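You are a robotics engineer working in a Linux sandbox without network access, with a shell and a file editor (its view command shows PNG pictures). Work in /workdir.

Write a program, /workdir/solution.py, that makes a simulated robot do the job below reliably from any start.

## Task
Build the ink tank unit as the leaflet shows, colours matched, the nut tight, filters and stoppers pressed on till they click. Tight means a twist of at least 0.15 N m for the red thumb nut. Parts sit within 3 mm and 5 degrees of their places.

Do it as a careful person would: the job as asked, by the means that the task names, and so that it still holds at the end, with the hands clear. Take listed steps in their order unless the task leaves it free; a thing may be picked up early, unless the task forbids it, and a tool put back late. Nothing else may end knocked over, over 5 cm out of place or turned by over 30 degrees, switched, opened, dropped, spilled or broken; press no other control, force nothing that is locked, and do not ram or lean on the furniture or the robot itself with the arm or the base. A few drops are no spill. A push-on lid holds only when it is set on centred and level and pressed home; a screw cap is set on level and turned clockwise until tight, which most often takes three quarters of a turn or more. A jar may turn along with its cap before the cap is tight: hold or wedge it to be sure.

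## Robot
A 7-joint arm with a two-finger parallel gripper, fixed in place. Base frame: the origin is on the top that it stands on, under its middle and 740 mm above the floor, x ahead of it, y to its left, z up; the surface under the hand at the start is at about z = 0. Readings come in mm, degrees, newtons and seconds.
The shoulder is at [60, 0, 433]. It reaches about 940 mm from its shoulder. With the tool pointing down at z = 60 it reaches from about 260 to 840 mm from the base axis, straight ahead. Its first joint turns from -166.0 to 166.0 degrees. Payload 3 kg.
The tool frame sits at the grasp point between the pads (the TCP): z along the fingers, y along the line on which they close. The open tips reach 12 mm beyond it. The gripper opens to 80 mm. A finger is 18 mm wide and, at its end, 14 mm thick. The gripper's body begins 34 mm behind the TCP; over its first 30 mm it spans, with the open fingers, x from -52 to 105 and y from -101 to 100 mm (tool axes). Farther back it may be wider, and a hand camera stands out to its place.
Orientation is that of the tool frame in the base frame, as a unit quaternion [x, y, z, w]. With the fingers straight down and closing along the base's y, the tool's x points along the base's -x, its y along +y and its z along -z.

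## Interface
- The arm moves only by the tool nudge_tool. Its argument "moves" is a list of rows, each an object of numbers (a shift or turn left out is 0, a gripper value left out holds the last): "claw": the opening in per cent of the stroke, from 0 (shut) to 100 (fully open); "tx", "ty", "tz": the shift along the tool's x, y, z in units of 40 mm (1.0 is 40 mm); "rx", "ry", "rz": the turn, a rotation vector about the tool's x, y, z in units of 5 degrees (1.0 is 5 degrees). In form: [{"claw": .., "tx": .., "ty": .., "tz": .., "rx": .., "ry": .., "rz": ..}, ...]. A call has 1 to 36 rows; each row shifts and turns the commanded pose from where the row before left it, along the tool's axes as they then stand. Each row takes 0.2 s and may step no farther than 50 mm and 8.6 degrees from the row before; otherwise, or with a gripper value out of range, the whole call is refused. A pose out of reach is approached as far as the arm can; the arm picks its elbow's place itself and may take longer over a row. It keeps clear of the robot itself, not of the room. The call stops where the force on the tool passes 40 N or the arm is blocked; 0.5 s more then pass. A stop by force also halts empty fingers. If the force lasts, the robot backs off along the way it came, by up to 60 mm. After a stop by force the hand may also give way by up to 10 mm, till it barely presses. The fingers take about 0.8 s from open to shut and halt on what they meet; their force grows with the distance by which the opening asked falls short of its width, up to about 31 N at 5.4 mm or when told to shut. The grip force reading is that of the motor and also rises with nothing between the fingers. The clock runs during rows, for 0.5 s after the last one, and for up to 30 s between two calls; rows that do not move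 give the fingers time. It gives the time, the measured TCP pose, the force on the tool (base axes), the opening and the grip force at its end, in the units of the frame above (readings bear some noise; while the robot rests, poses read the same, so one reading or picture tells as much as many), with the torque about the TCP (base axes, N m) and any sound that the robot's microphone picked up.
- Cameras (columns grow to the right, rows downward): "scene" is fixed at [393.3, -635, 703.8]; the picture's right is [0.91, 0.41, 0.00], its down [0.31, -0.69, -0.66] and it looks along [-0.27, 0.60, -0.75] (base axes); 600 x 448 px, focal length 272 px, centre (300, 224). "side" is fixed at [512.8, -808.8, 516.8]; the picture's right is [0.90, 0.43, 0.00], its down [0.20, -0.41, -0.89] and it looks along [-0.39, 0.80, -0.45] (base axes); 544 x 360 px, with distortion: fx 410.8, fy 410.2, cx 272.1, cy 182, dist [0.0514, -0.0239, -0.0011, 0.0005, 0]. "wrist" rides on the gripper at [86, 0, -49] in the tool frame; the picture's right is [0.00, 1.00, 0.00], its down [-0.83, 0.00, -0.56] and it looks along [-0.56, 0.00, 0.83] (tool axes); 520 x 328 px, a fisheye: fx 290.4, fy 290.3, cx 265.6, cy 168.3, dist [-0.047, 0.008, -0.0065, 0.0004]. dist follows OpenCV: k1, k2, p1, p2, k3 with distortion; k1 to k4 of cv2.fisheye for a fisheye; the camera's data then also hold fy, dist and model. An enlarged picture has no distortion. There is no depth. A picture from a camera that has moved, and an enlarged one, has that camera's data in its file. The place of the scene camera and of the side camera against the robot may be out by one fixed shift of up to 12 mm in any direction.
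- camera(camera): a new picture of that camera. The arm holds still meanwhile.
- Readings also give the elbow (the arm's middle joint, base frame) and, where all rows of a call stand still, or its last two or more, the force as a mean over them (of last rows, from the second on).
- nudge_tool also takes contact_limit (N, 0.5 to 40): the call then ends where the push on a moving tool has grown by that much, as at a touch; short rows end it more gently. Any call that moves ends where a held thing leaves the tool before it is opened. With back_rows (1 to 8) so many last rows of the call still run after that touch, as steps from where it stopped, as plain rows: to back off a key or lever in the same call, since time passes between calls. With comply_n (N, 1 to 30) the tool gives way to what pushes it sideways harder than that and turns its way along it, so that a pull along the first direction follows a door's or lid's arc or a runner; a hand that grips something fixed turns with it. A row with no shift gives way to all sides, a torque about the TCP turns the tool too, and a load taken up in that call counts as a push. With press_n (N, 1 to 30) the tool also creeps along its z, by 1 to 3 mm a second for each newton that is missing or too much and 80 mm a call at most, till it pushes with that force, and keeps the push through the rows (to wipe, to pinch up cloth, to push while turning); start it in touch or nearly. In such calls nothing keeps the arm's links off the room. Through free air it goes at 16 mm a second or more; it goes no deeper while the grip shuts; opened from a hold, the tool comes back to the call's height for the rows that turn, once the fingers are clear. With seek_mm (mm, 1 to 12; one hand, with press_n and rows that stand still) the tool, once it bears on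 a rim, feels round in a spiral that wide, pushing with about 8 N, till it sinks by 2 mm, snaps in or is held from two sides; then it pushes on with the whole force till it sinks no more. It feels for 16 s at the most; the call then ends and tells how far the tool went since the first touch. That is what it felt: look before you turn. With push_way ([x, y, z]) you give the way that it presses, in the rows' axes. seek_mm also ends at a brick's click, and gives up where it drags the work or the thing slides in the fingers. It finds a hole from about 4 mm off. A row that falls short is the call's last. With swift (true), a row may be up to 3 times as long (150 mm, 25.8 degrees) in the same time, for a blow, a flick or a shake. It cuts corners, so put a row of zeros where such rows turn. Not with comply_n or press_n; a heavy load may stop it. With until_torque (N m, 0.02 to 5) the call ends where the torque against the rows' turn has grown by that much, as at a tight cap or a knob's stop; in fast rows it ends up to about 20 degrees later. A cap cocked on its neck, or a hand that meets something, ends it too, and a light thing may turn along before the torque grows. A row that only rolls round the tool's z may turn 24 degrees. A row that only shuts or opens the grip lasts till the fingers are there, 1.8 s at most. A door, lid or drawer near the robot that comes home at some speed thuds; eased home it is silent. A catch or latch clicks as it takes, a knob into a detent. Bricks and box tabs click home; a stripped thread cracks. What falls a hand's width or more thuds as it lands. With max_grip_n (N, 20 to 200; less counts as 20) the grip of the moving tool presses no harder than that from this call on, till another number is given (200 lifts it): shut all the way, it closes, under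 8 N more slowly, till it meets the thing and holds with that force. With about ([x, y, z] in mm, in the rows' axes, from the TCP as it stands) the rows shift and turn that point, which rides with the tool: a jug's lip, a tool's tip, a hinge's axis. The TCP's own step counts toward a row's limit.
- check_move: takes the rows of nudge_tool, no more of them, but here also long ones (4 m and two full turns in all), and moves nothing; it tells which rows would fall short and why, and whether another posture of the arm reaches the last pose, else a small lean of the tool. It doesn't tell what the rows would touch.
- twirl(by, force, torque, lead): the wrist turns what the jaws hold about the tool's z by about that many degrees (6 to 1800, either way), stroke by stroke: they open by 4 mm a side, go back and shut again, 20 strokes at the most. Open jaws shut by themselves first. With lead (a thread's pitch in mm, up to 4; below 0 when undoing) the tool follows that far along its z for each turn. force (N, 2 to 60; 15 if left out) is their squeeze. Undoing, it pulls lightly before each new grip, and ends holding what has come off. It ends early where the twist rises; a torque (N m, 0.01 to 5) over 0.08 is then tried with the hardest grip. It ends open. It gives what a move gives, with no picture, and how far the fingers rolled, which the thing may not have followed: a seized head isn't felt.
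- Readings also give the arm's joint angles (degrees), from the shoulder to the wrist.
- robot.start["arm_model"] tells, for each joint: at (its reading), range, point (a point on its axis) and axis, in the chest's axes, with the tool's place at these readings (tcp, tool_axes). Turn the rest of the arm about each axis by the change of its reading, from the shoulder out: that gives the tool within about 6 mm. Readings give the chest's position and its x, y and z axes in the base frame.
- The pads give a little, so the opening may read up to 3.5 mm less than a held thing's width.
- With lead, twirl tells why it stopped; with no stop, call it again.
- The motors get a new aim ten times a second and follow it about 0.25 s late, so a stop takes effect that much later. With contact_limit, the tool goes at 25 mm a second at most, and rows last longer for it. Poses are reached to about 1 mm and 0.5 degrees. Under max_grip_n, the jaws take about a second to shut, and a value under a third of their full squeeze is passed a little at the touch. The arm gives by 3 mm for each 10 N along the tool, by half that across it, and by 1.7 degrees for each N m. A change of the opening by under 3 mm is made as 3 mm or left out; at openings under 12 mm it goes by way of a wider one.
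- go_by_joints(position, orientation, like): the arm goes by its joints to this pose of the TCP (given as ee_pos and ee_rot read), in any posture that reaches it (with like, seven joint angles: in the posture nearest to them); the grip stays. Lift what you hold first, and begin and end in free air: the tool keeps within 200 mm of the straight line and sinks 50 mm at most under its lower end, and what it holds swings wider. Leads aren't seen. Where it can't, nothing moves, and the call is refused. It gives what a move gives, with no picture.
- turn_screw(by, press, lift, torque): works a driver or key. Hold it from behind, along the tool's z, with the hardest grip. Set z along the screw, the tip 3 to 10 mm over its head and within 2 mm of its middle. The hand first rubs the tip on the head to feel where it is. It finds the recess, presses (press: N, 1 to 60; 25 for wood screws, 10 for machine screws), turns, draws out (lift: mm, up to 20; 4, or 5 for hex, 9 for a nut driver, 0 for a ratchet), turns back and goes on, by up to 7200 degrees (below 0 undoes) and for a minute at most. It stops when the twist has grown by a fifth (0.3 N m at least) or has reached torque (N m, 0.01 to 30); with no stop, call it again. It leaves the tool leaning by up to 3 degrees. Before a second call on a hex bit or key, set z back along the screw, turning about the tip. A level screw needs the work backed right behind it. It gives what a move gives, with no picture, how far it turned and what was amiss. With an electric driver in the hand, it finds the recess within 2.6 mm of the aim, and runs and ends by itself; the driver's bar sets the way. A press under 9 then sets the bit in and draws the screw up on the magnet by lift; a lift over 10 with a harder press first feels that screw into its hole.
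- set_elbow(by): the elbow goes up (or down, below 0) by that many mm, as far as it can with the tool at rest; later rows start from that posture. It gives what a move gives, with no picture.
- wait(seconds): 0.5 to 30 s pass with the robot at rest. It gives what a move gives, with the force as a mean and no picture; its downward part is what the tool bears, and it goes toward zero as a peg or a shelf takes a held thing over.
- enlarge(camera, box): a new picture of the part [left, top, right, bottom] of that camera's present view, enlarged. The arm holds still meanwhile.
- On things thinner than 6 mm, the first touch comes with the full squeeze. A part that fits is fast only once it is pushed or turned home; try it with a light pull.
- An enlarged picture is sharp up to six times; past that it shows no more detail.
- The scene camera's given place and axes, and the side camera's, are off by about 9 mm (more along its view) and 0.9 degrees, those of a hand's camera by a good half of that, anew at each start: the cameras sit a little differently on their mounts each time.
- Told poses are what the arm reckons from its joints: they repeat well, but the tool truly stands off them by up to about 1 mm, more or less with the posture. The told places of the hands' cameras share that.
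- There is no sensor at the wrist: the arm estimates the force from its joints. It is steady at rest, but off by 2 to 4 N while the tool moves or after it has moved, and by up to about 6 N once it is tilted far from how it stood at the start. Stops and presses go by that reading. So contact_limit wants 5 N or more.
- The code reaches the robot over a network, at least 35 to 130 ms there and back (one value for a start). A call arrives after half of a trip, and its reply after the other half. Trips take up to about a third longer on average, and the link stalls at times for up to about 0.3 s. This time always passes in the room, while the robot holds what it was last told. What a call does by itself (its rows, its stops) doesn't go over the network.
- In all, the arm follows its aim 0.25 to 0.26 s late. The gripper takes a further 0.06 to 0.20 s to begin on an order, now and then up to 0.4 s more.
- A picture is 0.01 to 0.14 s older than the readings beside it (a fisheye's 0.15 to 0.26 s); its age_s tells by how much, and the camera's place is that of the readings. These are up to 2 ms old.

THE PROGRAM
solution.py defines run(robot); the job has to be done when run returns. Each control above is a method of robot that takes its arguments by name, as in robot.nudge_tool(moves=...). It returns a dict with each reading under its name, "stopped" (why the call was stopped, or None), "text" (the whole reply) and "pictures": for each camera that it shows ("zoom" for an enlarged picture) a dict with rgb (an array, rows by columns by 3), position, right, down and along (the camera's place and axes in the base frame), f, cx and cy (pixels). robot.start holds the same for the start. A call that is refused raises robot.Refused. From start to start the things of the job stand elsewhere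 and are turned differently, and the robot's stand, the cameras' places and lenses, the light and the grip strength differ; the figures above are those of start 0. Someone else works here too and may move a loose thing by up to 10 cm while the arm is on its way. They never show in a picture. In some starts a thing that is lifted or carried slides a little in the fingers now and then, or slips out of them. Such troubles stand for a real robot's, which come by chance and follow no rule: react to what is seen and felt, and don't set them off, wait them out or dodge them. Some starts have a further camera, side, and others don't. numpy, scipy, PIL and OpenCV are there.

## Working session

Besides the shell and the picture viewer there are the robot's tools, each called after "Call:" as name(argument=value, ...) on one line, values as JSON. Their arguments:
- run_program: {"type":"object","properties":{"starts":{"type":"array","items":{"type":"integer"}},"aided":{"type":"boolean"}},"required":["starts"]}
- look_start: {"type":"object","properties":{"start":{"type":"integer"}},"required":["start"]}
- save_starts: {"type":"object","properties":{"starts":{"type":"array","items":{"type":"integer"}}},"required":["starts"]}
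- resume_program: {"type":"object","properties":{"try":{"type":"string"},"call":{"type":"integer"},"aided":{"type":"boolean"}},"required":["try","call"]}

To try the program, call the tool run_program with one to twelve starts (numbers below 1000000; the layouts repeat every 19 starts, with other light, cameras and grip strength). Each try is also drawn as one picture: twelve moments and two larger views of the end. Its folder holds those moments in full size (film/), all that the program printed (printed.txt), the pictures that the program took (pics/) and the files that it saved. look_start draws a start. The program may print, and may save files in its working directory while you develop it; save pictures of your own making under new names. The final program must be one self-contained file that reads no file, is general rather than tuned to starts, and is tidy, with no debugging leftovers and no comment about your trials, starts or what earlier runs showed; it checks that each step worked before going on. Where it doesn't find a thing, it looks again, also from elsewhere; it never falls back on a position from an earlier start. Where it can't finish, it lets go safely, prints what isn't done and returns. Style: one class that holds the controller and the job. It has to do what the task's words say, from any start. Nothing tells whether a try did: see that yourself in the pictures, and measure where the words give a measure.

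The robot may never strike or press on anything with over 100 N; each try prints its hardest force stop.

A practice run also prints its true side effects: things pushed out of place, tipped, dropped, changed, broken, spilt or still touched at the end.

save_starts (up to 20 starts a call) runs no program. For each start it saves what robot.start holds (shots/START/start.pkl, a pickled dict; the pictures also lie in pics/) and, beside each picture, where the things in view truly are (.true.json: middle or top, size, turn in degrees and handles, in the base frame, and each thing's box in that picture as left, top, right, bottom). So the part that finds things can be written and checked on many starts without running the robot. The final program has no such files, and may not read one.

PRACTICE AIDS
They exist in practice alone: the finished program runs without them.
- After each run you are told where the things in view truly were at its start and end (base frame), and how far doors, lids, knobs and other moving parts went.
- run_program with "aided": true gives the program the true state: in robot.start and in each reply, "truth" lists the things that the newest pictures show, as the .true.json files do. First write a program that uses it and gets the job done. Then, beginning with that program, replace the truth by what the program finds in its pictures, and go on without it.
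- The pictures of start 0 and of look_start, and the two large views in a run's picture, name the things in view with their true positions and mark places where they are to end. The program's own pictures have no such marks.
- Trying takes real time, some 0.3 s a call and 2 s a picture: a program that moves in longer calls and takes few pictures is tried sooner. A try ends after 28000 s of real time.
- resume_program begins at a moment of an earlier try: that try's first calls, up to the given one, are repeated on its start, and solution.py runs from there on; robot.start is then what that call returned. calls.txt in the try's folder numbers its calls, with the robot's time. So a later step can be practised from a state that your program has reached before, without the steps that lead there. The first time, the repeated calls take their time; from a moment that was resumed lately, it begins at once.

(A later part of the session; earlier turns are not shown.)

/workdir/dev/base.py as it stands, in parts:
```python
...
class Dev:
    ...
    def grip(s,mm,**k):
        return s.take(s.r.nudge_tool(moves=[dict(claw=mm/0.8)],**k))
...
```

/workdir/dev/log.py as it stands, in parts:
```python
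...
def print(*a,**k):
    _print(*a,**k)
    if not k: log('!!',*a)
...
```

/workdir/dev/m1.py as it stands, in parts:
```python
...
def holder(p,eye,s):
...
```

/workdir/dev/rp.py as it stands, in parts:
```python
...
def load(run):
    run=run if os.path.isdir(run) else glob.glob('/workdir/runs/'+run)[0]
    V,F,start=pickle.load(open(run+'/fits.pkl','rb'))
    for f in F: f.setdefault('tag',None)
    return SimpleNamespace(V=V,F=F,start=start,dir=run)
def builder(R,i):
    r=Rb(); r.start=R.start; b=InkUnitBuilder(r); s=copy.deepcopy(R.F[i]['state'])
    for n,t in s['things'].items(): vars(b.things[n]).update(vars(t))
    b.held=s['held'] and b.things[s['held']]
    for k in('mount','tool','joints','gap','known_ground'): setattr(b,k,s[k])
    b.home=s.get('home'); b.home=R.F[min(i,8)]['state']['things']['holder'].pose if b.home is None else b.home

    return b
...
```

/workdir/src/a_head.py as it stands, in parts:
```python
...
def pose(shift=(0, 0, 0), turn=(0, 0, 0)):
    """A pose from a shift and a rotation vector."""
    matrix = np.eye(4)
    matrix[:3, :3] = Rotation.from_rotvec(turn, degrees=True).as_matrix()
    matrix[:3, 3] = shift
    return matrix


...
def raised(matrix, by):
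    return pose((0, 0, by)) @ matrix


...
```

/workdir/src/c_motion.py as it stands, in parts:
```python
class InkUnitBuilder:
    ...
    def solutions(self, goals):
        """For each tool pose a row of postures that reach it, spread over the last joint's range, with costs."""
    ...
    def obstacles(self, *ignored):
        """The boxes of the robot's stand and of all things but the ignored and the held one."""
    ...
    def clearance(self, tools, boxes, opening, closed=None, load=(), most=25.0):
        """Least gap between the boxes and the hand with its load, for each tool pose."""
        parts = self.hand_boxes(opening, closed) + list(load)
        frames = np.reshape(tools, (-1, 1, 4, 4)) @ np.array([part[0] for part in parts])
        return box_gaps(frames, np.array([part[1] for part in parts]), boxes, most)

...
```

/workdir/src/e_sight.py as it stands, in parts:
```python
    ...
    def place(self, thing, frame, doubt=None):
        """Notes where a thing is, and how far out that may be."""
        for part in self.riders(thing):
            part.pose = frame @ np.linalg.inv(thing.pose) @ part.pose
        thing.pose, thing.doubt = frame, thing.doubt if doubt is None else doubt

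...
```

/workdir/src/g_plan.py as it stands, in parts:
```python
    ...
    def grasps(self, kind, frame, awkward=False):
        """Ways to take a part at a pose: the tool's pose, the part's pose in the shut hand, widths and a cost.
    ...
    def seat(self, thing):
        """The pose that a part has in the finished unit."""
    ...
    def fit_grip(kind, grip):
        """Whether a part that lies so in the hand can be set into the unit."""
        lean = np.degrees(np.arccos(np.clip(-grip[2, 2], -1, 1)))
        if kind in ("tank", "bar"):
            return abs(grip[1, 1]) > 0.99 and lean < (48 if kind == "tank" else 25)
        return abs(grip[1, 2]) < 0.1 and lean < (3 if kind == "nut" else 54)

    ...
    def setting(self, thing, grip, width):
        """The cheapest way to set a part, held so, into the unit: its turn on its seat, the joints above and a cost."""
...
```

```bash
cd /workdir && grep -v "tray share" runs/031_start2/log.txt | grep -E "#|SLIDE|examine holder" | grep -v REFUSED | head -30 | cut -c1-200; cat > /tmp/d8.py <<'EOF'
import sys,time; sys.path.insert(0,'/workdir/dev')
from rp import *
R=load('031_start2')
for i,n in ((73,'yellow tank'),(89,'black tank')):
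  for dx in (0,4,10):
    b=builder(R,i); t=b.things[n]; b.place(b.holder,pose((dx,0,0))@b.holder.pose)
    print(n,b.holder.pose[:3,3])
    for k in b.grasps('tank',t.pose):
        if b.fit_grip('tank',k.grip) and k.grip[2,3]>0:
            tool=b.seat(t)@np.linalg.inv(k.grip); c=b.setting(t,k.grip,k.width).cost
            J,cs=b.solutions(tool[None]); 
            if c<np.inf or dx==0: print('  ',tool[:3,2].round(2).tolist(),tool[:3,0].round(1).tolist(),tool[:3,3],'cost %.1f'%c,'clear %.1f %.1f'%tuple(b.clearance(np.array([tool,raised(tool,100)]),b.obstacles(t),54)),'ik %.1f %.1f'%(cs.min(),b.solutions(raised(tool,100)[None])[1].min()))
EOF
python3 /tmp/d8.py | cut -c1-170
```

```text
  sight0 examine holder ['0.14/-7.8', '0.09/-9.1', '0.10/-9.2'] [220.8  12.9  15.2] axis [-0. -0.  1.] err [ 51.7 -29.1  -0.3] 4.1s
  sight2 examine holder ['0.74/10.4', '0.42/0.6', '0.36/-1.3'] [168.   42.2  15.1] axis [-0. -0.  1.] err [-1.1  0.2 -0.4] 4.1s
  fit3 examine holder share 0.73 ev 10.0 moved [-0.2 -0.1 -0. ] [ 0. -0. -0.] err [-1.2  0.1 -0.2]
   #36 nudge_tool {'contact_limit': 7.0} [300.1 278.5  79.8] F [2.  0.2 0.5] gap 50.0  stopped in row 17: the force on the tool changed by as much as was asked 
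  SLIDE
   #45 nudge_tool {'contact_limit': 7.0} [181.1  95.2  37.7] F [ 0.  -1.   1.7] gap 11.5   
   #46 nudge_tool {} [181.2  95.5  37.7] F [-0.6  1.3  1.4] gap 4.7   
   #48 nudge_tool {'contact_limit': 14.0} [185.4  95.6  36.8] F [ 1.   3.4 -0.2] gap 4.9  stopped in row 3: the force on the tool changed by as much as was asked 
  sight7 examine holder ['0.74/10.5', '0.38/-0.5', '0.34/-1.7'] [171.3  41.9  15.1] axis [-0. -0.  1.] err [-0.8 -0.1 -0.4] 3.7s
  fit8 examine holder share 0.73 ev 10.0 moved [-0.2 -0.1 -0. ] [ 0. -0. -0.] err [-0.9 -0.1 -0.2]
  SLIDE
   #85 nudge_tool {'contact_limit': 7.0} [183.9  96.1  37.7] F [ 0.1  0.  -0.3] gap 11.9   
   #86 nudge_tool {} [183.9  95.6  37.8] F [-0.2 -1.8  1.2] gap 4.7   
   #88 nudge_tool {'contact_limit': 14.0} [272.8 104.1  35.7] F [-3.2  0.4 -1.3] gap 4.9   
  sight12 examine holder ['0.79/12.7', '0.41/0.4', '0.34/-2.0'] [255.1  50.5  15. ] axis [ 0. -0.  1.] err [-0.9 -0.5 -0.5] 4.5s
  fit13 examine holder share 0.78 ev 12.3 moved [ 0.  -0.1 -0. ] [-0.  0.  0.] err [-0.9 -0.6 -0.2]
   #122 nudge_tool {'contact_limit': 7.0} [300.9 278.   74.9] F [ 2.9 -0.3 -2. ] gap 58.0   
   #123 nudge_tool {} [300.9 278.1  74.9] F [ 3.  -0.7 -1.7] gap 50.0   
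   #132 nudge_tool {'contact_limit': 7.0} [258.7 128.7 101.9] F [ 3.2 -0.7  0. ] gap 50.0   
   #133 nudge_tool {'contact_limit': 7.0} [258.4 128.9  79.3] F [2.1 0.5 2.6] gap 50.0   
   #151 nudge_tool {'contact_limit': 7.0} [404.  140.4  69.7] F [ 1.3  1.6 -1.4] gap 58.0   
   #152 nudge_tool {} [404.  140.4  69.7] F [ 1.3  1.5 -1.6] gap 49.3   
   #164 nudge_tool {'contact_limit': 7.0} [256.3  81.6 101.8] F [ 2.7 -0.7 -1.4] gap 49.3   
   #165 nudge_tool {'contact_limit': 7.0} [256.6  80.6  80. ] F [0.7 0.5 0.6] gap 49.3  stopped in row 9: the force on the tool changed by as much as was asked 
   #186 nudge_tool {'contact_limit': 7.0} [195.1 238.6  74.9] F [ 0.7 -0.4 -2.7] gap 58.3   
   #187 nudge_tool {} [195.1 238.7  74.9] F [ 0.8 -0.4 -2.6] gap 50.0   
   #191 nudge_tool {'contact_limit': 7.0} [302.8 289.6  75. ] F [2.5 0.  1.8] gap 50.0  stopped in row 16: the force on the tool changed by as much as was asked 
   #207 nudge_tool {'contact_limit': 7.0} [303.6 290.3  75.6] F [ 0.6  0.8 -0.5] gap 58.0   
   #208 nudge_tool {} [303.5 290.3  75.6] F [ 0.6  0.8 -0.4] gap 49.3   
   #212 nudge_tool {'contact_limit': 7.0} [303.  289.9  75.5] F [ 1.   1.6 -1. ] gap 49.3  stopped in row 17: the force on the tool changed by as much as was asked 
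yellow tank [255.2  50.3  -0.4]
   [0.01, 0.44, -0.9] [-0.0, -0.9, -0.4] [254.   17.   78.5] cost inf clear -0.8 -9.9 ik 4.1 5.4
   [0.01, 0.24, -0.97] [-0.0, -1.0, -0.2] [254.1  17.6  78.8] cost inf clear -0.8 -9.9 ik 4.7 5.3
   [0.0, -0.0, -1.0] [-0.0, -1.0, 0.0] [254.1  18.4  78.9] cost inf clear -0.1 -9.1 ik 4.6 7.8
   [-0.01, -0.24, -0.97] [-0.0, -1.0, 0.2] [254.1  19.2  78.8] cost inf clear -0.3 -8.2 ik 3.8 8.8
   [-0.01, -0.47, -0.88] [-0.0, -0.9, 0.5] [254.1  20.   78.5] cost inf clear -7.4 1.0 ik 3.6 9.4
   [-0.02, -0.62, -0.79] [-0.0, -0.8, 0.6] [254.1  20.5  78.2] cost inf clear -11.8 1.4 ik 2.8 inf
   [-0.02, -0.69, -0.72] [-0.0, -0.7, 0.7] [254.2  20.7  78. ] cost inf clear -15.7 5.4 ik 2.5 inf
   [-0.02, -0.74, -0.67] [-0.0, -0.7, 0.7] [254.2  20.9  77.8] cost inf clear -20.0 5.5 ik 2.2 7.0
   [-0.01, -0.44, -0.9] [0.0, 0.9, -0.4] [254.1  19.9  78.5] cost inf clear -20.7 -2.1 ik 3.6 8.9
   [-0.01, -0.24, -0.97] [0.0, 1.0, -0.2] [254.1  19.2  78.8] cost inf clear -6.3 -8.2 ik 3.9 8.6
   [0.0, -0.0, -1.0] [0.0, 1.0, -0.0] [254.1  18.4  78.9] cost inf clear -0.1 -9.1 ik 4.7 7.8
   [0.01, 0.24, -0.97] [0.0, 1.0, 0.2] [254.1  17.6  78.8] cost inf clear -0.8 -9.9 ik 5.0 5.5
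   [0.02, 0.47, -0.88] [0.0, 0.9, 0.5] [254.   16.9  78.5] cost inf clear -0.8 -9.9 ik 4.8 5.7
   [0.02, 0.61, -0.79] [0.0, 0.8, 0.6] [254.   16.4  78.2] cost inf clear -0.8 -9.9 ik 3.9 6.8
   [0.02, 0.69, -0.72] [0.0, 0.7, 0.7] [254.   16.1  78. ] cost inf clear -2.2 -0.8 ik 2.9 8.8
   [0.01, 0.44, -0.9] [-0.0, -0.9, -0.4] [254.   17.   83.5] cost inf clear -0.8 -9.9 ik 4.1 5.5
   [0.01, 0.24, -0.97] [-0.0, -1.0, -0.2] [254.   17.6  83.8] cost inf clear -0.8 -9.9 ik 4.8 5.4
   [0.0, -0.0, -1.0] [-0.0, -1.0, 0.0] [254.1  18.4  83.9] cost inf clear -0.2 -9.2 ik 4.6 8.5
   [-0.01, -0.24, -0.97] [-0.0, -1.0, 0.2] [254.1  19.2  83.8] cost inf clear 0.5 -8.2 ik 3.9 9.1
   [-0.01, -0.47, -0.88] [-0.0, -0.9, 0.5] [254.1  20.   83.5] cost inf clear -3.0 -0.6 ik 3.9 9.8
   [-0.02, -0.62, -0.79] [-0.0, -0.8, 0.6] [254.1  20.5  83.2] cost inf clear -10.6 1.4 ik 3.0 inf
   [-0.02, -0.69, -0.72] [-0.0, -0.7, 0.7] [254.1  20.7  83. ] cost inf clear -11.8 5.4 ik 2.5 inf
   [-0.02, -0.74, -0.67] [-0.0, -0.7, 0.7] [254.1  20.9  82.8] cost inf clear -15.4 5.4 ik 2.2 7.2
   [-0.01, -0.44, -0.9] [0.0, 0.9, -0.4] [254.1  19.9  83.5] cost inf clear -15.7 -3.8 ik 3.8 9.2
   [-0.01, -0.24, -0.97] [0.0, 1.0, -0.2] [254.1  19.2  83.8] cost inf clear -1.3 -8.2 ik 3.9 9.0
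   [0.0, -0.0, -1.0] [0.0, 1.0, -0.0] [254.1  18.4  83.9] cost inf clear -0.2 -9.2 ik 4.7 8.4
   [0.01, 0.24, -0.97] [0.0, 1.0, 0.2] [254.   17.6  83.8] cost inf clear -0.8 -9.9 ik 5.0 5.5
   [0.02, 0.47, -0.88] [0.0, 0.9, 0.5] [254.   16.9  83.5] cost inf clear -0.8 -9.9 ik 4.8 5.9
   [0.02, 0.61, -0.79] [0.0, 0.8, 0.6] [254.   16.4  83.2] cost inf clear -0.8 -9.9 ik 3.7 7.1
   [0.02, 0.69, -0.72] [0.0, 0.7, 0.7] [254.   16.1  83. ] cost inf clear -0.8 -2.6 ik 3.0 9.3
yellow tank [259.2  50.3  -0.4]
   [0.02, 0.69, -0.72] [0.0, 0.7, 0.7] [258.   16.1  78. ] cost 19.7 clear 1.8 2.5 ik 2.8 8.9
yellow tank [265.2  50.3  -0.4]
   [0.01, 0.44, -0.9] [-0.0, -0.9, -0.4] [264.   17.   78.5] cost 12.1 clear 9.2 0.1 ik 3.9 5.3
   [0.01, 0.24, -0.97] [-0.0, -1.0, -0.2] [264.1  17.6  78.8] cost 12.0 clear 9.2 0.1 ik 4.5 5.1
   [0.0, -0.0, -1.0] [-0.0, -1.0, 0.0] [264.1  18.4  78.9] cost 14.4 clear 7.5 0.9 ik 4.4 7.4
   [0.0, -0.0, -1.0] [0.0, 1.0, -0.0] [264.1  18.4  78.9] cost 14.3 clear 7.5 0.9 ik 4.5 7.3
   [0.01, 0.24, -0.97] [0.0, 1.0, 0.2] [264.1  17.6  78.8] cost 12.1 clear 9.2 0.1 ik 4.8 5.2
   [0.02, 0.47, -0.88] [0.0, 0.9, 0.5] [264.   16.9  78.5] cost 12.5 clear 9.2 0.1 ik 4.7 5.7
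   [0.02, 0.61, -0.79] [0.0, 0.8, 0.6] [264.   16.4  78.2] cost 13.6 clear 8.1 0.1 ik 4.0 6.9
   [0.02, 0.69, -0.72] [0.0, 0.7, 0.7] [264.   16.1  78. ] cost 18.7 clear 7.8 6.0 ik 3.3 9.0
   [0.01, 0.44, -0.9] [-0.0, -0.9, -0.4] [264.   17.   83.5] cost 12.3 clear 9.2 0.1 ik 3.9 5.4
   [0.01, 0.24, -0.97] [-0.0, -1.0, -0.2] [264.   17.6  83.8] cost 12.2 clear 9.2 0.0 ik 4.6 5.2
   [0.0, -0.0, -1.0] [-0.0, -1.0, 0.0] [264.1  18.4  83.9] cost 15.9 clear 9.8 0.8 ik 4.4 7.9
   [-0.01, -0.24, -0.97] [-0.0, -1.0, 0.2] [264.1  19.2  83.8] cost 13.9 clear 4.7 1.8 ik 3.7 8.8
   [0.0, -0.0, -1.0] [0.0, 1.0, -0.0] [264.1  18.4  83.9] cost 15.8 clear 9.8 0.8 ik 4.5 7.9
   [0.01, 0.24, -0.97] [0.0, 1.0, 0.2] [264.   17.6  83.8] cost 12.3 clear 9.2 0.0 ik 4.9 5.3
   [0.02, 0.47, -0.88] [0.0, 0.9, 0.5] [264.   16.9  83.5] cost 12.6 clear 9.2 0.1 ik 4.7 5.8
   [0.02, 0.61, -0.79] [0.0, 0.8, 0.6] [264.   16.4  83.2] cost 13.9 clear 9.2 0.1 ik 4.1 7.2
   [0.02, 0.69, -0.72] [0.0, 0.7, 0.7] [264.   16.1  83. ] cost 19.9 clear 7.9 3.3 ik 3.2 10.4
black tank [255.2  50.3  -0.4]
   [0.01, 0.44, -0.9] [-0.0, -0.9, -0.4] [252.6 -28.8  78.6] cost inf clear -0.8 -2.5 ik 3.3 6.1
   [0.01, 0.24, -0.97] [-0.0, -1.0, -0.2] [252.6 -28.1  78.8] cost inf clear -0.8 -10.0 ik 4.3 5.3
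   [0.0, -0.0, -1.0] [-0.0, -1.0, 0.0] [252.7 -27.3  78.9] cost inf clear -0.8 -10.0 ik 4.6 7.8
   [-0.01, -0.24, -0.97] [-0.0, -1.0, 0.2] [252.7 -26.5  78.8] cost inf clear -0.8 -9.6 ik 4.1 9.1
   [-0.01, -0.47, -0.88] [-0.0, -0.9, 0.5] [252.7 -25.8  78.5] cost inf clear -2.2 -8.6 ik 3.7 8.7
   [-0.02, -0.62, -0.79] [-0.0, -0.8, 0.6] [252.7 -25.3  78.2] cost inf clear -9.2 -7.8 ik 3.7 9.3
   [-0.02, -0.7, -0.72] [-0.0, -0.7, 0.7] [252.7 -25.1  78. ] cost inf clear -21.0 0.3 ik 2.8 11.2
   [-0.01, -0.44, -0.9] [0.0, 0.9, -0.4] [252.7 -25.9  78.6] cost inf clear -20.7 -8.8 ik 3.9 8.6
   [-0.01, -0.24, -0.97] [0.0, 1.0, -0.2] [252.7 -26.5  78.8] cost inf clear -6.3 -9.6 ik 4.2 9.1
   [0.0, -0.0, -1.0] [0.0, 1.0, -0.0] [252.7 -27.3  78.9] cost inf clear -0.8 -10.0 ik 4.7 7.8
   [0.01, 0.24, -0.97] [0.0, 1.0, 0.2] [252.6 -28.1  78.8] cost inf clear -0.8 -10.0 ik 4.8 5.5
   [0.02, 0.47, -0.88] [0.0, 0.9, 0.5] [252.6 -28.9  78.5] cost inf clear -0.8 -0.8 ik 4.3 6.7
   [0.02, 0.61, -0.79] [0.0, 0.8, 0.6] [252.6 -29.4  78.2] cost inf clear 0.6 0.6 ik 2.8 inf
   [0.02, 0.69, -0.72] [0.0, 0.7, 0.7] [252.6 -29.6  78. ] cost inf clear -3.1 3.3 ik 2.5 inf
   [0.02, 0.74, -0.67] [0.0, 0.7, 0.7] [252.6 -29.8  77.8] cost inf clear -3.8 3.3 ik 2.2 7.2
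   [0.01, 0.44, -0.9] [-0.0, -0.9, -0.4] [252.6 -28.8  83.6] cost inf clear -0.8 -4.1 ik 3.4 6.4
   [0.01, 0.24, -0.97] [-0.0, -1.0, -0.2] [252.6 -28.1  83.8] cost inf clear -0.9 -10.0 ik 4.3 5.5
   [0.0, -0.0, -1.0] [-0.0, -1.0, 0.0] [252.7 -27.3  83.9] cost inf clear -0.8 -10.0 ik 4.6 8.4
   [-0.01, -0.24, -0.97] [-0.0, -1.0, 0.2] [252.7 -26.5  83.8] cost inf clear -0.8 -9.6 ik 4.2 9.6
   [-0.01, -0.47, -0.88] [-0.0, -0.9, 0.5] [252.7 -25.8  83.5] cost inf clear -0.4 -8.7 ik 3.9 9.0
   [-0.02, -0.62, -0.79] [-0.0, -0.8, 0.6] [252.7 -25.3  83.2] cost inf clear -9.2 -7.9 ik 3.4 9.6
   [-0.02, -0.7, -0.72] [-0.0, -0.7, 0.7] [252.7 -25.   83. ] cost inf clear -17.6 -2.3 ik 3.0 12.8
   [-0.01, -0.44, -0.9] [0.0, 0.9, -0.4] [252.7 -25.9  83.6] cost inf clear -15.7 -8.9 ik 4.0 8.9
   [-0.01, -0.24, -0.97] [0.0, 1.0, -0.2] [252.7 -26.5  83.8] cost inf clear -1.3 -9.6 ik 4.3 9.5
   [0.0, -0.0, -1.0] [0.0, 1.0, -0.0] [252.7 -27.3  83.9] cost inf clear -0.8 -10.0 ik 4.8 8.4
   [0.01, 0.24, -0.97] [0.0, 1.0, 0.2] [252.6 -28.1  83.8] cost inf clear -0.9 -10.0 ik 4.8 5.6
   [0.02, 0.47, -0.88] [0.0, 0.9, 0.5] [252.6 -28.9  83.5] cost inf clear -0.8 -1.1 ik 4.2 7.0
   [0.02, 0.61, -0.79] [0.0, 0.8, 0.6] [252.6 -29.4  83.2] cost inf clear 0.6 0.6 ik 3.1 inf
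   [0.02, 0.69, -0.72] [0.0, 0.7, 0.7] [252.6 -29.6  83. ] cost inf clear 0.8 3.3 ik 2.5 inf
   [0.02, 0.74, -0.67] [0.0, 0.7, 0.7] [252.6 -29.8  82.8] cost inf clear -3.1 3.3 ik 2.3 7.4
black tank [259.2  50.3  -0.4]
   [0.01, 0.44, -0.9] [-0.0, -0.9, -0.4] [256.6 -28.8  78.6] cost 12.1 clear 3.2 0.2 ik 3.4 6.1
   [0.02, 0.47, -0.88] [0.0, 0.9, 0.5] [256.6 -28.9  78.5] cost 9.1 clear 3.2 3.2 ik 4.1 6.7
   [0.02, 0.47, -0.88] [0.0, 0.9, 0.5] [256.6 -28.9  83.5] cost 10.3 clear 3.2 1.6 ik 3.9 7.0
black tank [265.2  50.3  -0.4]
   [0.01, 0.44, -0.9] [-0.0, -0.9, -0.4] [262.6 -28.8  78.6] cost 8.3 clear 9.2 4.2 ik 3.3 6.2
   [0.01, 0.24, -0.97] [-0.0, -1.0, -0.2] [262.6 -28.1  78.8] cost 12.2 clear 9.2 0.0 ik 4.1 5.2
   [0.0, -0.0, -1.0] [-0.0, -1.0, 0.0] [262.7 -27.3  78.9] cost 16.8 clear 9.2 0.0 ik 4.4 7.4
   [-0.01, -0.24, -0.97] [-0.0, -1.0, 0.2] [262.7 -26.5  78.8] cost 16.6 clear 9.2 0.4 ik 3.9 8.8
   [0.0, -0.0, -1.0] [0.0, 1.0, -0.0] [262.7 -27.3  78.9] cost 16.8 clear 9.2 0.0 ik 4.6 7.4
   [0.01, 0.24, -0.97] [0.0, 1.0, 0.2] [262.6 -28.1  78.8] cost 12.3 clear 9.2 0.0 ik 4.6 5.4
   [0.02, 0.47, -0.88] [0.0, 0.9, 0.5] [262.6 -28.9  78.5] cost 8.4 clear 9.2 7.3 ik 3.7 6.7
   [0.02, 0.74, -0.67] [0.0, 0.7, 0.7] [262.6 -29.8  77.8] cost 11.5 clear 6.1 13.3 ik 2.1 6.8
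   [0.01, 0.44, -0.9] [-0.0, -0.9, -0.4] [262.6 -28.8  83.6] cost 9.1 clear 9.2 2.6 ik 3.5 6.4
   [0.01, 0.24, -0.97] [-0.0, -1.0, -0.2] [262.6 -28.1  83.8] cost 12.3 clear 9.1 0.0 ik 4.1 5.4
   [0.0, -0.0, -1.0] [-0.0, -1.0, 0.0] [262.7 -27.3  83.9] cost 18.3 clear 9.1 0.0 ik 4.4 7.9
   [-0.01, -0.24, -0.97] [-0.0, -1.0, 0.2] [262.7 -26.5  83.8] cost 17.2 clear 9.2 0.4 ik 4.0 9.1
   [-0.01, -0.47, -0.88] [-0.0, -0.9, 0.5] [262.7 -25.8  83.5] cost 15.8 clear 0.1 1.3 ik 3.6 8.9
   [0.0, -0.0, -1.0] [0.0, 1.0, -0.0] [262.7 -27.3  83.9] cost 18.3 clear 9.1 0.0 ik 4.5 7.9
   [0.01, 0.24, -0.97] [0.0, 1.0, 0.2] [262.6 -28.1  83.8] cost 12.5 clear 9.1 0.0 ik 4.6 5.5
   [0.02, 0.47, -0.88] [0.0, 0.9, 0.5] [262.6 -28.9  83.5] cost 9.0 clear 9.2 5.6 ik 4.3 7.1
```

```bash
cd /workdir; wc -l src/*.py; cat mk.sh; cat src/a_head.py src/b_shapes.py
```

```text
  193 src/a_head.py
  220 src/b_shapes.py
  291 src/c_motion.py
   50 src/d_look.py
  217 src/e_sight.py
  168 src/f_find.py
  206 src/g_plan.py
  323 src/h_job.py
 1668 total
#!/bin/bash
cd /workdir; cat src/[a-y]_*.py "$@" > solution.py; python3 -m py_compile solution.py
"""Builds the ink tank unit: tanks, clamp bar, thumb nut, air filters, stoppers.

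Lengths are in mm, angles in degrees, poses are 4 x 4 matrices in the base frame.
"""
from contextlib import suppress
from functools import lru_cache
from itertools import compress, product
from types import SimpleNamespace

import cv2
import numpy as np
from scipy.spatial import ConvexHull
from scipy.spatial.transform import Rotation

COLOURS = ("cyan", "magenta", "yellow", "black")
HUES = {"magenta": -4.0, "red": 38.0, "wood": 66.0, "yellow": 85.0, "cyan": 217.0}

# The unit, in the holder's frame: x along the row of bays, y to the back, z up from the table.
BAY_X = dict(zip(COLOURS, (-77.8, -32.0, 32.0, 77.8)))
BAY_HALF, BAY_WALL, BAY_FLOOR, BAY_RIM = (20.5, 25.6), (2.5, 2.9), 10.0, 33.5
POST_TOP, STUD_TOP, THREAD_PITCH = 80.5, 105.0, 1.0
TANK_HALF, TANK_HEIGHT, TANK_ROUND, PORT_HEIGHT = (20.0, 25.0), 75.0, 2.0, 8.0
PORT_Y = {"stopper": -16.0, "filter": 16.0}
BAR_HALF, BAR_HOLE = (100.0, 6.5, 5.0), 3.7
LEAFLET_WIDTH, LEAFLET_RUN, LEAFLET_TOP, LEAFLET_DEPTH = 420.0, 135.0, 265.0, 193.0
TABLE, CUPBOARD = 0.3, 760.0

# The trays: the tanks' tray has two rests for the bar, the fittings' rack has rings and pegs (radius, top, y).
TRAY_HALF, TRAY_RIM, TRAY_FLOOR, WOOD_TOP = (144.0, 153.5), 4.0, 6.3, 14.3
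BAR_RESTS, REST_HALF = ((-20.0, 40.0), (-20.0, -80.0)), (18.0, 5.0)
RACK_ROWS, RACK_X = ((10.0, WOOD_TOP, -100.0), (2.8, 15.3, -35.0)), (-90.0, -30.0, 30.0, 90.0)

# Turned parts, from their lower end up: radius, foot, top, chamfer at the foot and at the top.
TURNED = {
    "stopper": ((4.7, 0.0, 6.5, 1.2, 0.0), (8.0, 6.5, 19.5, 0.3, 1.5)),
    "filter": ((6.2, 0.0, 9.0, 0.5, 0.0), (8.5, 9.0, 19.0, 1.0, 1.0), (2.8, 19.0, 25.0, 0.0, 0.3)),
    "nut": ((12.3, 0.0, 15.0, 0.6, 0.6),),
}
MIDDLE = {"stopper": 11.0, "filter": 13.0, "nut": 7.5, "tank": 37.5, "holder": 15.0,
          "bar": 0.0, "leaflet": 0.0, "fingers": 0.0, "tray": 10.0, "rack": 10.0}

# For the search in pictures: its steps for each kind of thing, and the points that it goes by if not the middle.
GRAIN = {"stopper": 2.0, "filter": 2.0, "nut": 2.5, "bar": 3.0, "holder": 3.0, "tank": 4.0,
         "leaflet": 10.0, "fingers": 1.5, "tray": 3.0, "rack": 3.0}
YAW_STEP = {"bar": 3, "leaflet": 3, "holder": 4, "tank": 15}
ANCHOR = {"holder": (BAY_X["magenta"], -36.0, 9.8), "leaflet": (0.0, 0.0, 0.0)}

# For a close look at each kind of thing: the camera's distance and the picture's span.
CLOSE_UP = {"stopper": (210, 90), "filter": (210, 90), "nut": (210, 90), "tank": (250, 170), "bar": (270, 270),
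            "holder": (300, 290)}
# The share of an outline that must show for a thing to count as seen.
SEEN = 0.5

# For each kind of part: the heights along it at which the pads may take it, how far above its seat
# it first meets the unit, and the height above its seat from which it is sighted in.
GRIP_AT = {"stopper": (13, 15, 17, 19), "filter": (14, 16, 18, 20), "nut": (11.3,), "tank": (66, 71), "bar": (1,)}
ENTRY = {"stopper": 6.5, "filter": 8.0, "nut": 10.0, "tank": 23.5, "bar": 20.0}
HOVER = {"stopper": 35.0, "filter": 35.0, "nut": 40.0, "tank": 100.0, "bar": 55.0}

# Where the whole unit is taken to slide it: the bays' cross walls, else the stud or the nut (width, heights).
WALL_X, STUD_HANDLE, NUT_HANDLE = (54.9, 99.5), (6.0, (97, 105, 109)), (26.0, (106, 109))

# Pushes in newtons, and the nut's twist in newton metres.
TOUCH, TIGHT = 7.0, 0.25
PRESS = {"stopper": 28.0, "filter": 28.0, "nut": 6.0, "tank": 12.0, "bar": 10.0}

# How many goes a part gets (one that ends in a slip counts a fifth), and how many may fail in a row.
MOST_TRIES, MOST_TROUBLES = 8, 25

# The hand, in the tool's frame.
PAD_Z, FINGER_TIP, CAMERA_SLANT = 3.3, 11.8, 34.0
PITCHES = (-26, -14, 0, 14, 28, 38, 44, 48, 52)
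SLACK, RELEASE, APPROACH, SIGHT_GAP = 8.0, 4.0, 40.0, 40.0


def pose(shift=(0, 0, 0), turn=(0, 0, 0)):
    """A pose from a shift and a rotation vector."""
    matrix = np.eye(4)
    matrix[:3, :3] = Rotation.from_rotvec(turn, degrees=True).as_matrix()
    matrix[:3, 3] = shift
    return matrix


def turn_of(matrix):
    """The rotation vector of a pose or of a stack of poses."""
    return Rotation.from_matrix(matrix[..., :3, :3]).as_rotvec(degrees=True)


def carry(matrix, points):
    """Points given in a pose's frame, in the frame that the pose is given in."""
    return np.asarray(points, float) @ matrix[:3, :3].T + matrix[:3, 3]


def unit(vector):
    vector = np.asarray(vector, float)
    return vector / (np.linalg.norm(vector, axis=-1, keepdims=True) + 1e-12)


def heading(vector):
    return np.degrees(np.arctan2(vector[1], vector[0]))


def raised(matrix, by):
    return pose((0, 0, by)) @ matrix


def swung(matrix, start, end, about):
    """The pose turned about a point by the least turn that takes one direction to another."""
    axis = np.cross(start, end)
    angle = np.degrees(np.arctan2(np.linalg.norm(axis), np.dot(start, end)))
    return pose(about, angle * unit(axis)) @ pose(-np.asarray(about)) @ matrix


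def spun(matrix, step):
    """The pose turned about its own z by all multiples of the step."""
    return np.array([matrix @ pose(turn=(0, 0, angle)) for angle in range(0, 360, step)])


def hand_pose(place, yaw, pitch=0.0, roll=0.0):
    """The tool pointing down with its camera trailing the heading yaw; pitch raises the camera."""
    return (pose(place, (0, 0, yaw)) @ pose(turn=(0, 180 + pitch, 0)) @ pose(turn=(roll, 0, 0)))


def turns(axis, angles):
    """Rotation matrices about one axis, for an array of angles."""
    skew, angles = np.cross(np.eye(3), axis), np.radians(angles)[..., None, None]
    return np.eye(3) + np.sin(angles) * skew + (1 - np.cos(angles)) * (skew @ skew)


def turned(matrices, vectors):
    return (matrices @ np.asarray(vectors)[..., None])[..., 0]


def angle_about(axis, start, end):
    """The turn about the axis that takes start towards end."""
    return np.degrees(np.arctan2(np.cross(start, end) @ axis, np.sum(start * end, -1) - (start @ axis) * (end @ axis)))


def two_angles(outer, inner, start, end, branch):
    """The turns about two square axes that take start to end (nan: none); branch is 1 or -1."""
    a, b = (end @ outer)[..., None], (start @ inner)[..., None]
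    left = np.sum(start * start, -1, keepdims=True) - a * a - b * b
    between = a * outer + b * inner + branch * np.sqrt(np.where(left < -0.01, np.nan, np.abs(left))) * np.cross(outer, inner)
    return angle_about(outer, between, end), angle_about(inner, start, between)


def box(low, high, frame=None, pad=0.0):
    """A box as its middle's pose and its half sizes."""
    low, high = np.array(low, float), np.array(high, float)
    middle = pose((low + high) / 2)
    return (middle if frame is None else frame @ middle), np.abs(high - low) / 2 + pad


def drum(radius, foot, top, frame=None, pad=0.0):
    """Four boxes that together make an eight-sided prism round a cylinder."""
    frame = np.eye(4) if frame is None else frame
    radius += pad
    return [box((-radius, -0.414 * radius, foot - pad), (radius, 0.414 * radius, top + pad),
                frame @ pose(turn=(0, 0, angle))) for angle in (0, 45, 90, 135)]


def corners(boxes):
    signs = np.array([(x, y, z) for x in (-1, 1) for y in (-1, 1) for z in (-1, 1)])
    return np.vstack([carry(frame, signs * half) for frame, half in boxes])


def box_gaps(frames, halves, others, most=40.0):
    """Least gap, up to `most`, between each of N sets of moving boxes and the other boxes."""
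    gaps = np.full(len(frames), most)
    if not others or not len(frames):
        return gaps
    if len(frames) > 32:
        return np.concatenate([box_gaps(part, halves, others, most) for part in np.array_split(frames, 2)])
    fixed, sizes = np.array([b[0] for b in others]), np.array([b[1] for b in others])
    spans = np.einsum("naij,aj->nai", np.abs(frames[..., :3, :3]), halves) + most
    extents = np.einsum("bij,bj->bi", np.abs(fixed[:, :3, :3]), sizes)
    middles = frames[..., :3, 3]
    near = np.all((fixed[:, :3, 3] - extents < (middles + spans).max(axis=(0, 1)))
                  & (fixed[:, :3, 3] + extents > (middles - spans).min(axis=(0, 1))), axis=1)
    fixed, sizes, extents = fixed[near], sizes[near], extents[near]
    offset = middles[:, :, None] - fixed[:, :3, 3]
    n, a, b = np.nonzero(np.all(np.abs(offset) < spans[:, :, None] + extents, axis=3))
    offset = np.einsum("pji,pj->pi", fixed[b, :3, :3], offset[n, a, b])
    own = np.einsum("pji,pjk->pki", fixed[b, :3, :3], frames[n, a, :3, :3])
    square = np.broadcast_to(np.eye(3), own.shape)
    crossed = np.cross(square[:, :, None], own[:, None]).reshape(-1, 9, 3)
    axes = unit(np.concatenate([square, own, crossed], axis=1))
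    apart = (np.abs(axes @ offset[..., None]) - np.abs(axes) @ sizes[b][..., None]
             - np.abs(axes @ own.transpose(0, 2, 1)) @ halves[a][..., None])[..., 0]
    apart[np.linalg.norm(axes, axis=2) < 0.5] = -np.inf
    np.minimum.at(gaps, n, apart.max(axis=1, initial=-np.inf))
    return gaps



def hidden(eye, points, boxes):
    """Which points lie in or behind one of the boxes, seen from the eye."""
    frames, halves = np.array([b[0] for b in boxes]), np.array([b[1] for b in boxes])
    start = np.einsum("bji,bj->bi", frames[:, :3, :3], eye - frames[:, :3, 3])[:, None]
    rays = (points - eye) @ frames[:, :3, :3] + 1e-9
    low, high = (-halves[:, None] - start) / rays, (halves[:, None] - start) / rays
    enter, leave = np.minimum(low, high).max(axis=2), np.maximum(low, high).min(axis=2)
    return np.any((0 < enter) & (enter < np.minimum(leave, 1)), axis=0)


def pierced(eye, points, planes, depth):
    """Which rays from the eye through the points enter a convex solid before `depth` times their length."""
    rates = (points - eye) @ planes[:, :3].T + 1e-9
    cuts = -(planes[:, :3] @ eye + planes[:, 3] + 0.1) / rates
    return np.where(rates < 0, cuts, 0).max(axis=1) < np.where(rates > 0, cuts, depth).min(axis=1).clip(max=depth)


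def ring(radius, height, y=0.0):
    angles = np.radians(np.arange(0, 360, 15))
    return np.column_stack([radius * np.cos(angles), y + radius * np.sin(angles), np.full(24, height)])


def solid(tone, points):
    """A convex piece of a thing that shows in a tone."""
    points = np.array(list(points), float)
    return SimpleNamespace(tone=tone, points=points, planes=np.unique(ConvexHull(points).equations.round(5), axis=0))


def patch(tone, points, facing):
    """A flat piece that shows from one side."""
    return SimpleNamespace(tone=tone, points=np.array(list(points), float), planes=None, facing=unit(facing))


def lathed(tone, radius, foot, top, lower=0.0, upper=0.0, y=0.0):
    return solid(tone, np.vstack([ring(radius - lower, foot, y), ring(radius, foot + lower, y),
                                  ring(radius, top - upper, y), ring(radius - upper, top, y)]))


def rounded(tone, half, height, radius):
    """A block with rounded edges."""
    signs = np.array(list(product((-1, 1), repeat=3)))
    core = signs * (np.array((*half, height / 2)) - radius) + (0, 0, height / 2)
    return solid(tone, (core[:, None] + signs[:, None] * radius * unit(signs[1:] > 0)).reshape(-1, 3))


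def woodwork(kind):
    """A tray's wooden blocks, by two corners each, and its wooden cylinders, as x, y, radius and top."""
    (x, y), rests = TRAY_HALF, BAR_RESTS * (kind == "tray")
    blocks = [((side * x, -y), (side * (x - TRAY_RIM), y)) for side in (-1, 1)]
    blocks += [((-x, side * y), (x, side * (y - TRAY_RIM))) for side in (-1, 1)]
    blocks += [(np.subtract(rest, REST_HALF), np.add(rest, REST_HALF)) for rest in rests]
    return ([((*low, TRAY_FLOOR + 1), (*high, WOOD_TOP)) for low, high in blocks],
            [(x, y, radius, top) for x in RACK_X * (kind == "rack") for radius, top, y in RACK_ROWS])


@lru_cache(maxsize=None)
def pieces(kind, colour):
    """What a thing looks like."""
    up, front = (0, 0, 1), (0, -1, 0)
    if kind == "nut":
        return [lathed(colour, *TURNED[kind][0]), patch("dark", ring(3, 15), up), patch("dark", ring(3, 0), (0, 0, -1))]
    if kind in TURNED:
        tones = ("white", colour, "white") if kind == "filter" else (colour, colour)
        return [lathed(tone, *part) for tone, part in zip(tones, TURNED[kind])]
    if kind == "bar":
        x, y, z = BAR_HALF
        return [patch("white", product((0.5 - x, x - 0.5), (0.1 - y, y - 0.1), [z]), up), patch("dark", ring(BAR_HOLE, z), up)]
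    if kind == "fingers":
        x, back, tip, inner = 8.65, -4.5, 10.7, SIGHT_GAP / 2
        return [part for side in (-1, 1) for part in (
            patch("black", product([x], (side * inner, side * (inner + 9.33)), (back, tip)), (1, 0, 0)),
            patch("white", product([x], (side * (inner + 9.33), side * (inner + 14.2)), (back, tip)), (1, 0, 0)),
            patch("black", product((-x, x), (side * inner, side * (inner + 8.2)), [back]), (0, 0, -1)))]
    if colour == "wood":
        blocks, cylinders = woodwork(kind)
        return ([solid(colour, product(*zip(*block))) for block in blocks]
                + [solid(colour, np.vstack([ring(radius, z, y) for z in (TRAY_FLOOR, top)]) + (x, 0, 0))
                   for x, y, radius, top in cylinders])
    if kind == "leaflet":
        edges = ((0, 2), (LEAFLET_RUN, LEAFLET_TOP))
        return [patch("white", [(side * LEAFLET_WIDTH / 2, *edge) for side in (-1, 1) for edge in edges],
                      (0, -LEAFLET_TOP, LEAFLET_RUN))]
    if kind == "tank":
        top = TANK_HEIGHT + PORT_HEIGHT
        return [rounded(colour, TANK_HALF, TANK_HEIGHT, TANK_ROUND),
                patch("edge", product(*((0.5 - half, half - 0.5) for half in TANK_HALF), [TANK_HEIGHT - 0.5]), up),
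                lathed("edge", 7.5, TANK_HEIGHT, top, 0, 0.5, PORT_Y["stopper"]),
                lathed("edge", 3.0, TANK_HEIGHT, top, 0, 0.7, PORT_Y["filter"]),
                patch("dark", ring(4.9, top, PORT_Y["stopper"]), up),
                patch("white", product((-13, 13), [-TANK_HALF[1] - 0.1], (33, 68)), front)]
    x, y = np.add(BAY_HALF, BAY_WALL)
    found = [rounded("black", (115, 45), 9.2, 1.5),
             lathed("dark", 5, 8, POST_TOP), lathed("dark", 3, POST_TOP, STUD_TOP, 0, 1)]
    for side in (-1, 1):
        ends = side * (BAY_X["yellow"] - x), side * (BAY_X["black"] + x)
        found += [solid(None, product(ends, (-y, y), (8, BAY_RIM))), patch("white", product(ends, (-y, y), [BAY_RIM]), up)]
    for tone, middle in BAY_X.items():
        found.append(patch("dark", product(middle + BAY_HALF[0] * np.array((-1, 1)), (-BAY_HALF[1], BAY_HALF[1]), [BAY_RIM]), up))
        found.append(patch(tone, product((middle - 17, middle + 17), [-y - 0.2], (16, 29)), front))
        if tone in HUES:
            found.append(patch(tone, product((middle - 17, middle + 17), (-41, -30.7), [9.8]), up))
    return found


def chroma(logs):
    """The colour of pixels, given by the logarithms of red, green and blue, as complex numbers."""
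    return logs @ np.array([0.707 + 0.408j, -0.707 + 0.408j, -0.816j], np.complex64)


def toned(logs, tone):
    """How strongly pixels show a tone."""
    if tone in HUES:
        along = chroma(logs) * np.exp(-1j * np.radians(HUES[tone])).astype(np.complex64)
        return 0.5 * np.maximum(along.real - 2 * np.abs(along.imag), 0)
    return logs @ np.full(3, 1 / 3 if tone == "white" else -1 / 3, np.float32)


def eye_of(picture):
    """A picture's camera as a pose: x to the right, y down, z along the view."""
    eye = pose(picture["position"])
    eye[:3, :3] = Rotation.from_matrix(np.array([picture[key] for key in ("right", "down", "along")]).T).as_matrix()
    return eye


def project(view, points):
    """Pixels and depths of points."""
    local = (points - view.eye[:3, 3]) @ view.eye[:3, :3]
    return view.centre + view.f * local[..., :2] / np.maximum(local[..., 2:], 1), local[..., 2]


def on_plane(view, pixels, height):
    """The points at a height that pixels show."""
    rays = (pixels - view.centre) @ view.eye[:3, :2].T + view.f * view.eye[:3, 2]
    return view.eye[:3, 3] + rays * (height - view.eye[2, 3]) / np.minimum(rays[..., 2:], -1)


def in_picture(view, pixels, margin=4):
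    return np.all((pixels >= margin) & (pixels < np.array(view.logs.shape[1::-1]) - margin), axis=-1)


def outline(view, thing, frame, spacing):
    """Points on the contours that a thing shows at a pose: places, pixels, outward normals and tones."""
    eye, parts = carry(np.linalg.inv(frame), view.eye[:3, 3]), pieces(thing.kind, thing.colour)
    places, normals, tones = [np.zeros((0, 3))], [np.zeros((0, 2))], []
    for part in parts:
        if part.tone is None or part.planes is None and unit(eye - part.points.mean(axis=0)) @ part.facing < 0.17:
            continue
        pixels, depths = project(view, carry(frame, part.points))
        if depths.min() < 2:
            continue
        loop = cv2.convexHull(pixels.astype(np.float32), returnPoints=False)[:, 0]
        sides = part.points[np.roll(loop, -1)] - part.points[loop]
        lengths = np.linalg.norm(pixels[np.roll(loop, -1)] - pixels[loop], axis=1) * depths.mean() / view.f + 1e-9
        count = int(np.clip(lengths.sum() / spacing, 10, 150))
        along = (np.arange(count) + 0.5) / count * lengths.sum()
        side = np.searchsorted(np.cumsum(lengths), along)
        points = part.points[loop[side]] + sides[side] * (1 - (np.cumsum(lengths)[side] - along) / lengths[side])[:, None]
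        keep = np.ones(count, bool)
        for other in parts:
            if other is not part and other.planes is not None:
                keep &= ~pierced(eye, points, other.planes, 9.0 if other.tone == part.tone in (*COLOURS, "wood") else 1.0)
        places.append(carry(frame, points[keep]))
        normals.append(unit(pixels[np.roll(loop, -1)] - pixels[loop])[side[keep], ::-1] * (1, -1))
        tones += [part.tone] * keep.sum()
    places = np.vstack(places)
    return SimpleNamespace(places=places, pixels=project(view, places)[0], normals=np.vstack(normals), tones=np.array(tones, str))


def contrasts(view, contour, shifts, width):
    """How well the tones inside and outside a contour agree with the picture, for each shift of it (-1 to 1)."""
    total, weight = np.zeros(len(shifts), np.float32), 1e-6
    for tone in set(contour.tones):
        key = tone, int(round(2 * np.log2(width)))
        if key not in view.blurred:
            image = toned(view.logs, tone)
            if tone in ("black", "white"):
                image = image - 1.5 * np.maximum(np.abs(chroma(view.logs)) - 0.2, 0)
            image = cv2.GaussianBlur(image, (0, 0), width / 2.5)
            view.blurred[key] = np.pad(image, 1, constant_values=np.nan)
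        image, some = view.blurred[key], contour.tones == tone
        sides = []
        for way in (-width, width):
            grid = (shifts[:, None] + contour.pixels[some] + way * contour.normals[some] + 1.5).astype(np.int32)
            sides.append(image[grid[..., 1].clip(0, image.shape[0] - 1), grid[..., 0].clip(0, image.shape[1] - 1)])
        step = np.nan_to_num(sides[0] - sides[1])
        step = np.abs(step) if tone == "edge" else step
        total += np.mean(step / (np.abs(step) + 0.1), axis=1) * np.sqrt(some.sum())
        weight += np.sqrt(some.sum())
    return total / weight


def edges(view, contour, reach):
    """For each contour point, how far out along its normal the best edge of its tone lies, and its strength (0 to 1)."""
    steps = np.arange(-np.ceil(reach) - 3, np.ceil(reach) + 3.1, 0.5)
    grid = contour.pixels[:, None] + steps[:, None] * contour.normals[:, None]
    sideways = contour.normals[:, None, ::-1] * (1.5, -1.5)
    logs = sum(cv2.remap(view.logs, (grid + way * sideways).astype(np.float32), None, cv2.INTER_LINEAR,
                         borderMode=cv2.BORDER_REPLICATE) for way in (-1, 0, 1)) / 3
    slopes, steps = np.zeros((len(grid), len(steps) - 4)), steps[2:-2]
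    for tone in set(contour.tones):
        some = contour.tones == tone
        profile = toned(logs[some], tone)
        slope = profile[:, :-4] - profile[:, 4:]
        slopes[some] = slope if tone in HUES else np.maximum(slope, -slope if tone == "edge" else -0.4 * slope)
    peaks = np.where((slopes > 0.02) & (slopes >= np.roll(slopes, 1, 1)) & (slopes > np.roll(slopes, -1, 1)), slopes, 0)
    neutral = np.isin(contour.tones, ("black", "white"))
    peaks[neutral] *= np.abs(chroma(logs[neutral, :-4])) < 0.45
    each = np.arange(len(grid))
    best = np.argmax(np.sqrt(peaks) * np.exp(-0.5 * (steps / reach) ** 2) * (np.abs(steps) <= reach), axis=1)
    changes = np.exp(logs[:, :-4]) - np.exp(logs[:, 4:])
    weights = np.maximum(np.sum(changes * changes[each, best][:, None], axis=2), 1e-6) ** 3
    weights *= np.abs(steps - steps[best, None]) <= 2.5
    return weights @ steps / weights.sum(axis=1), np.minimum(peaks[each, best] / 0.06, 1)


def best_of(fits):
    return max(fits, key=lambda fit: fit.evidence)
```

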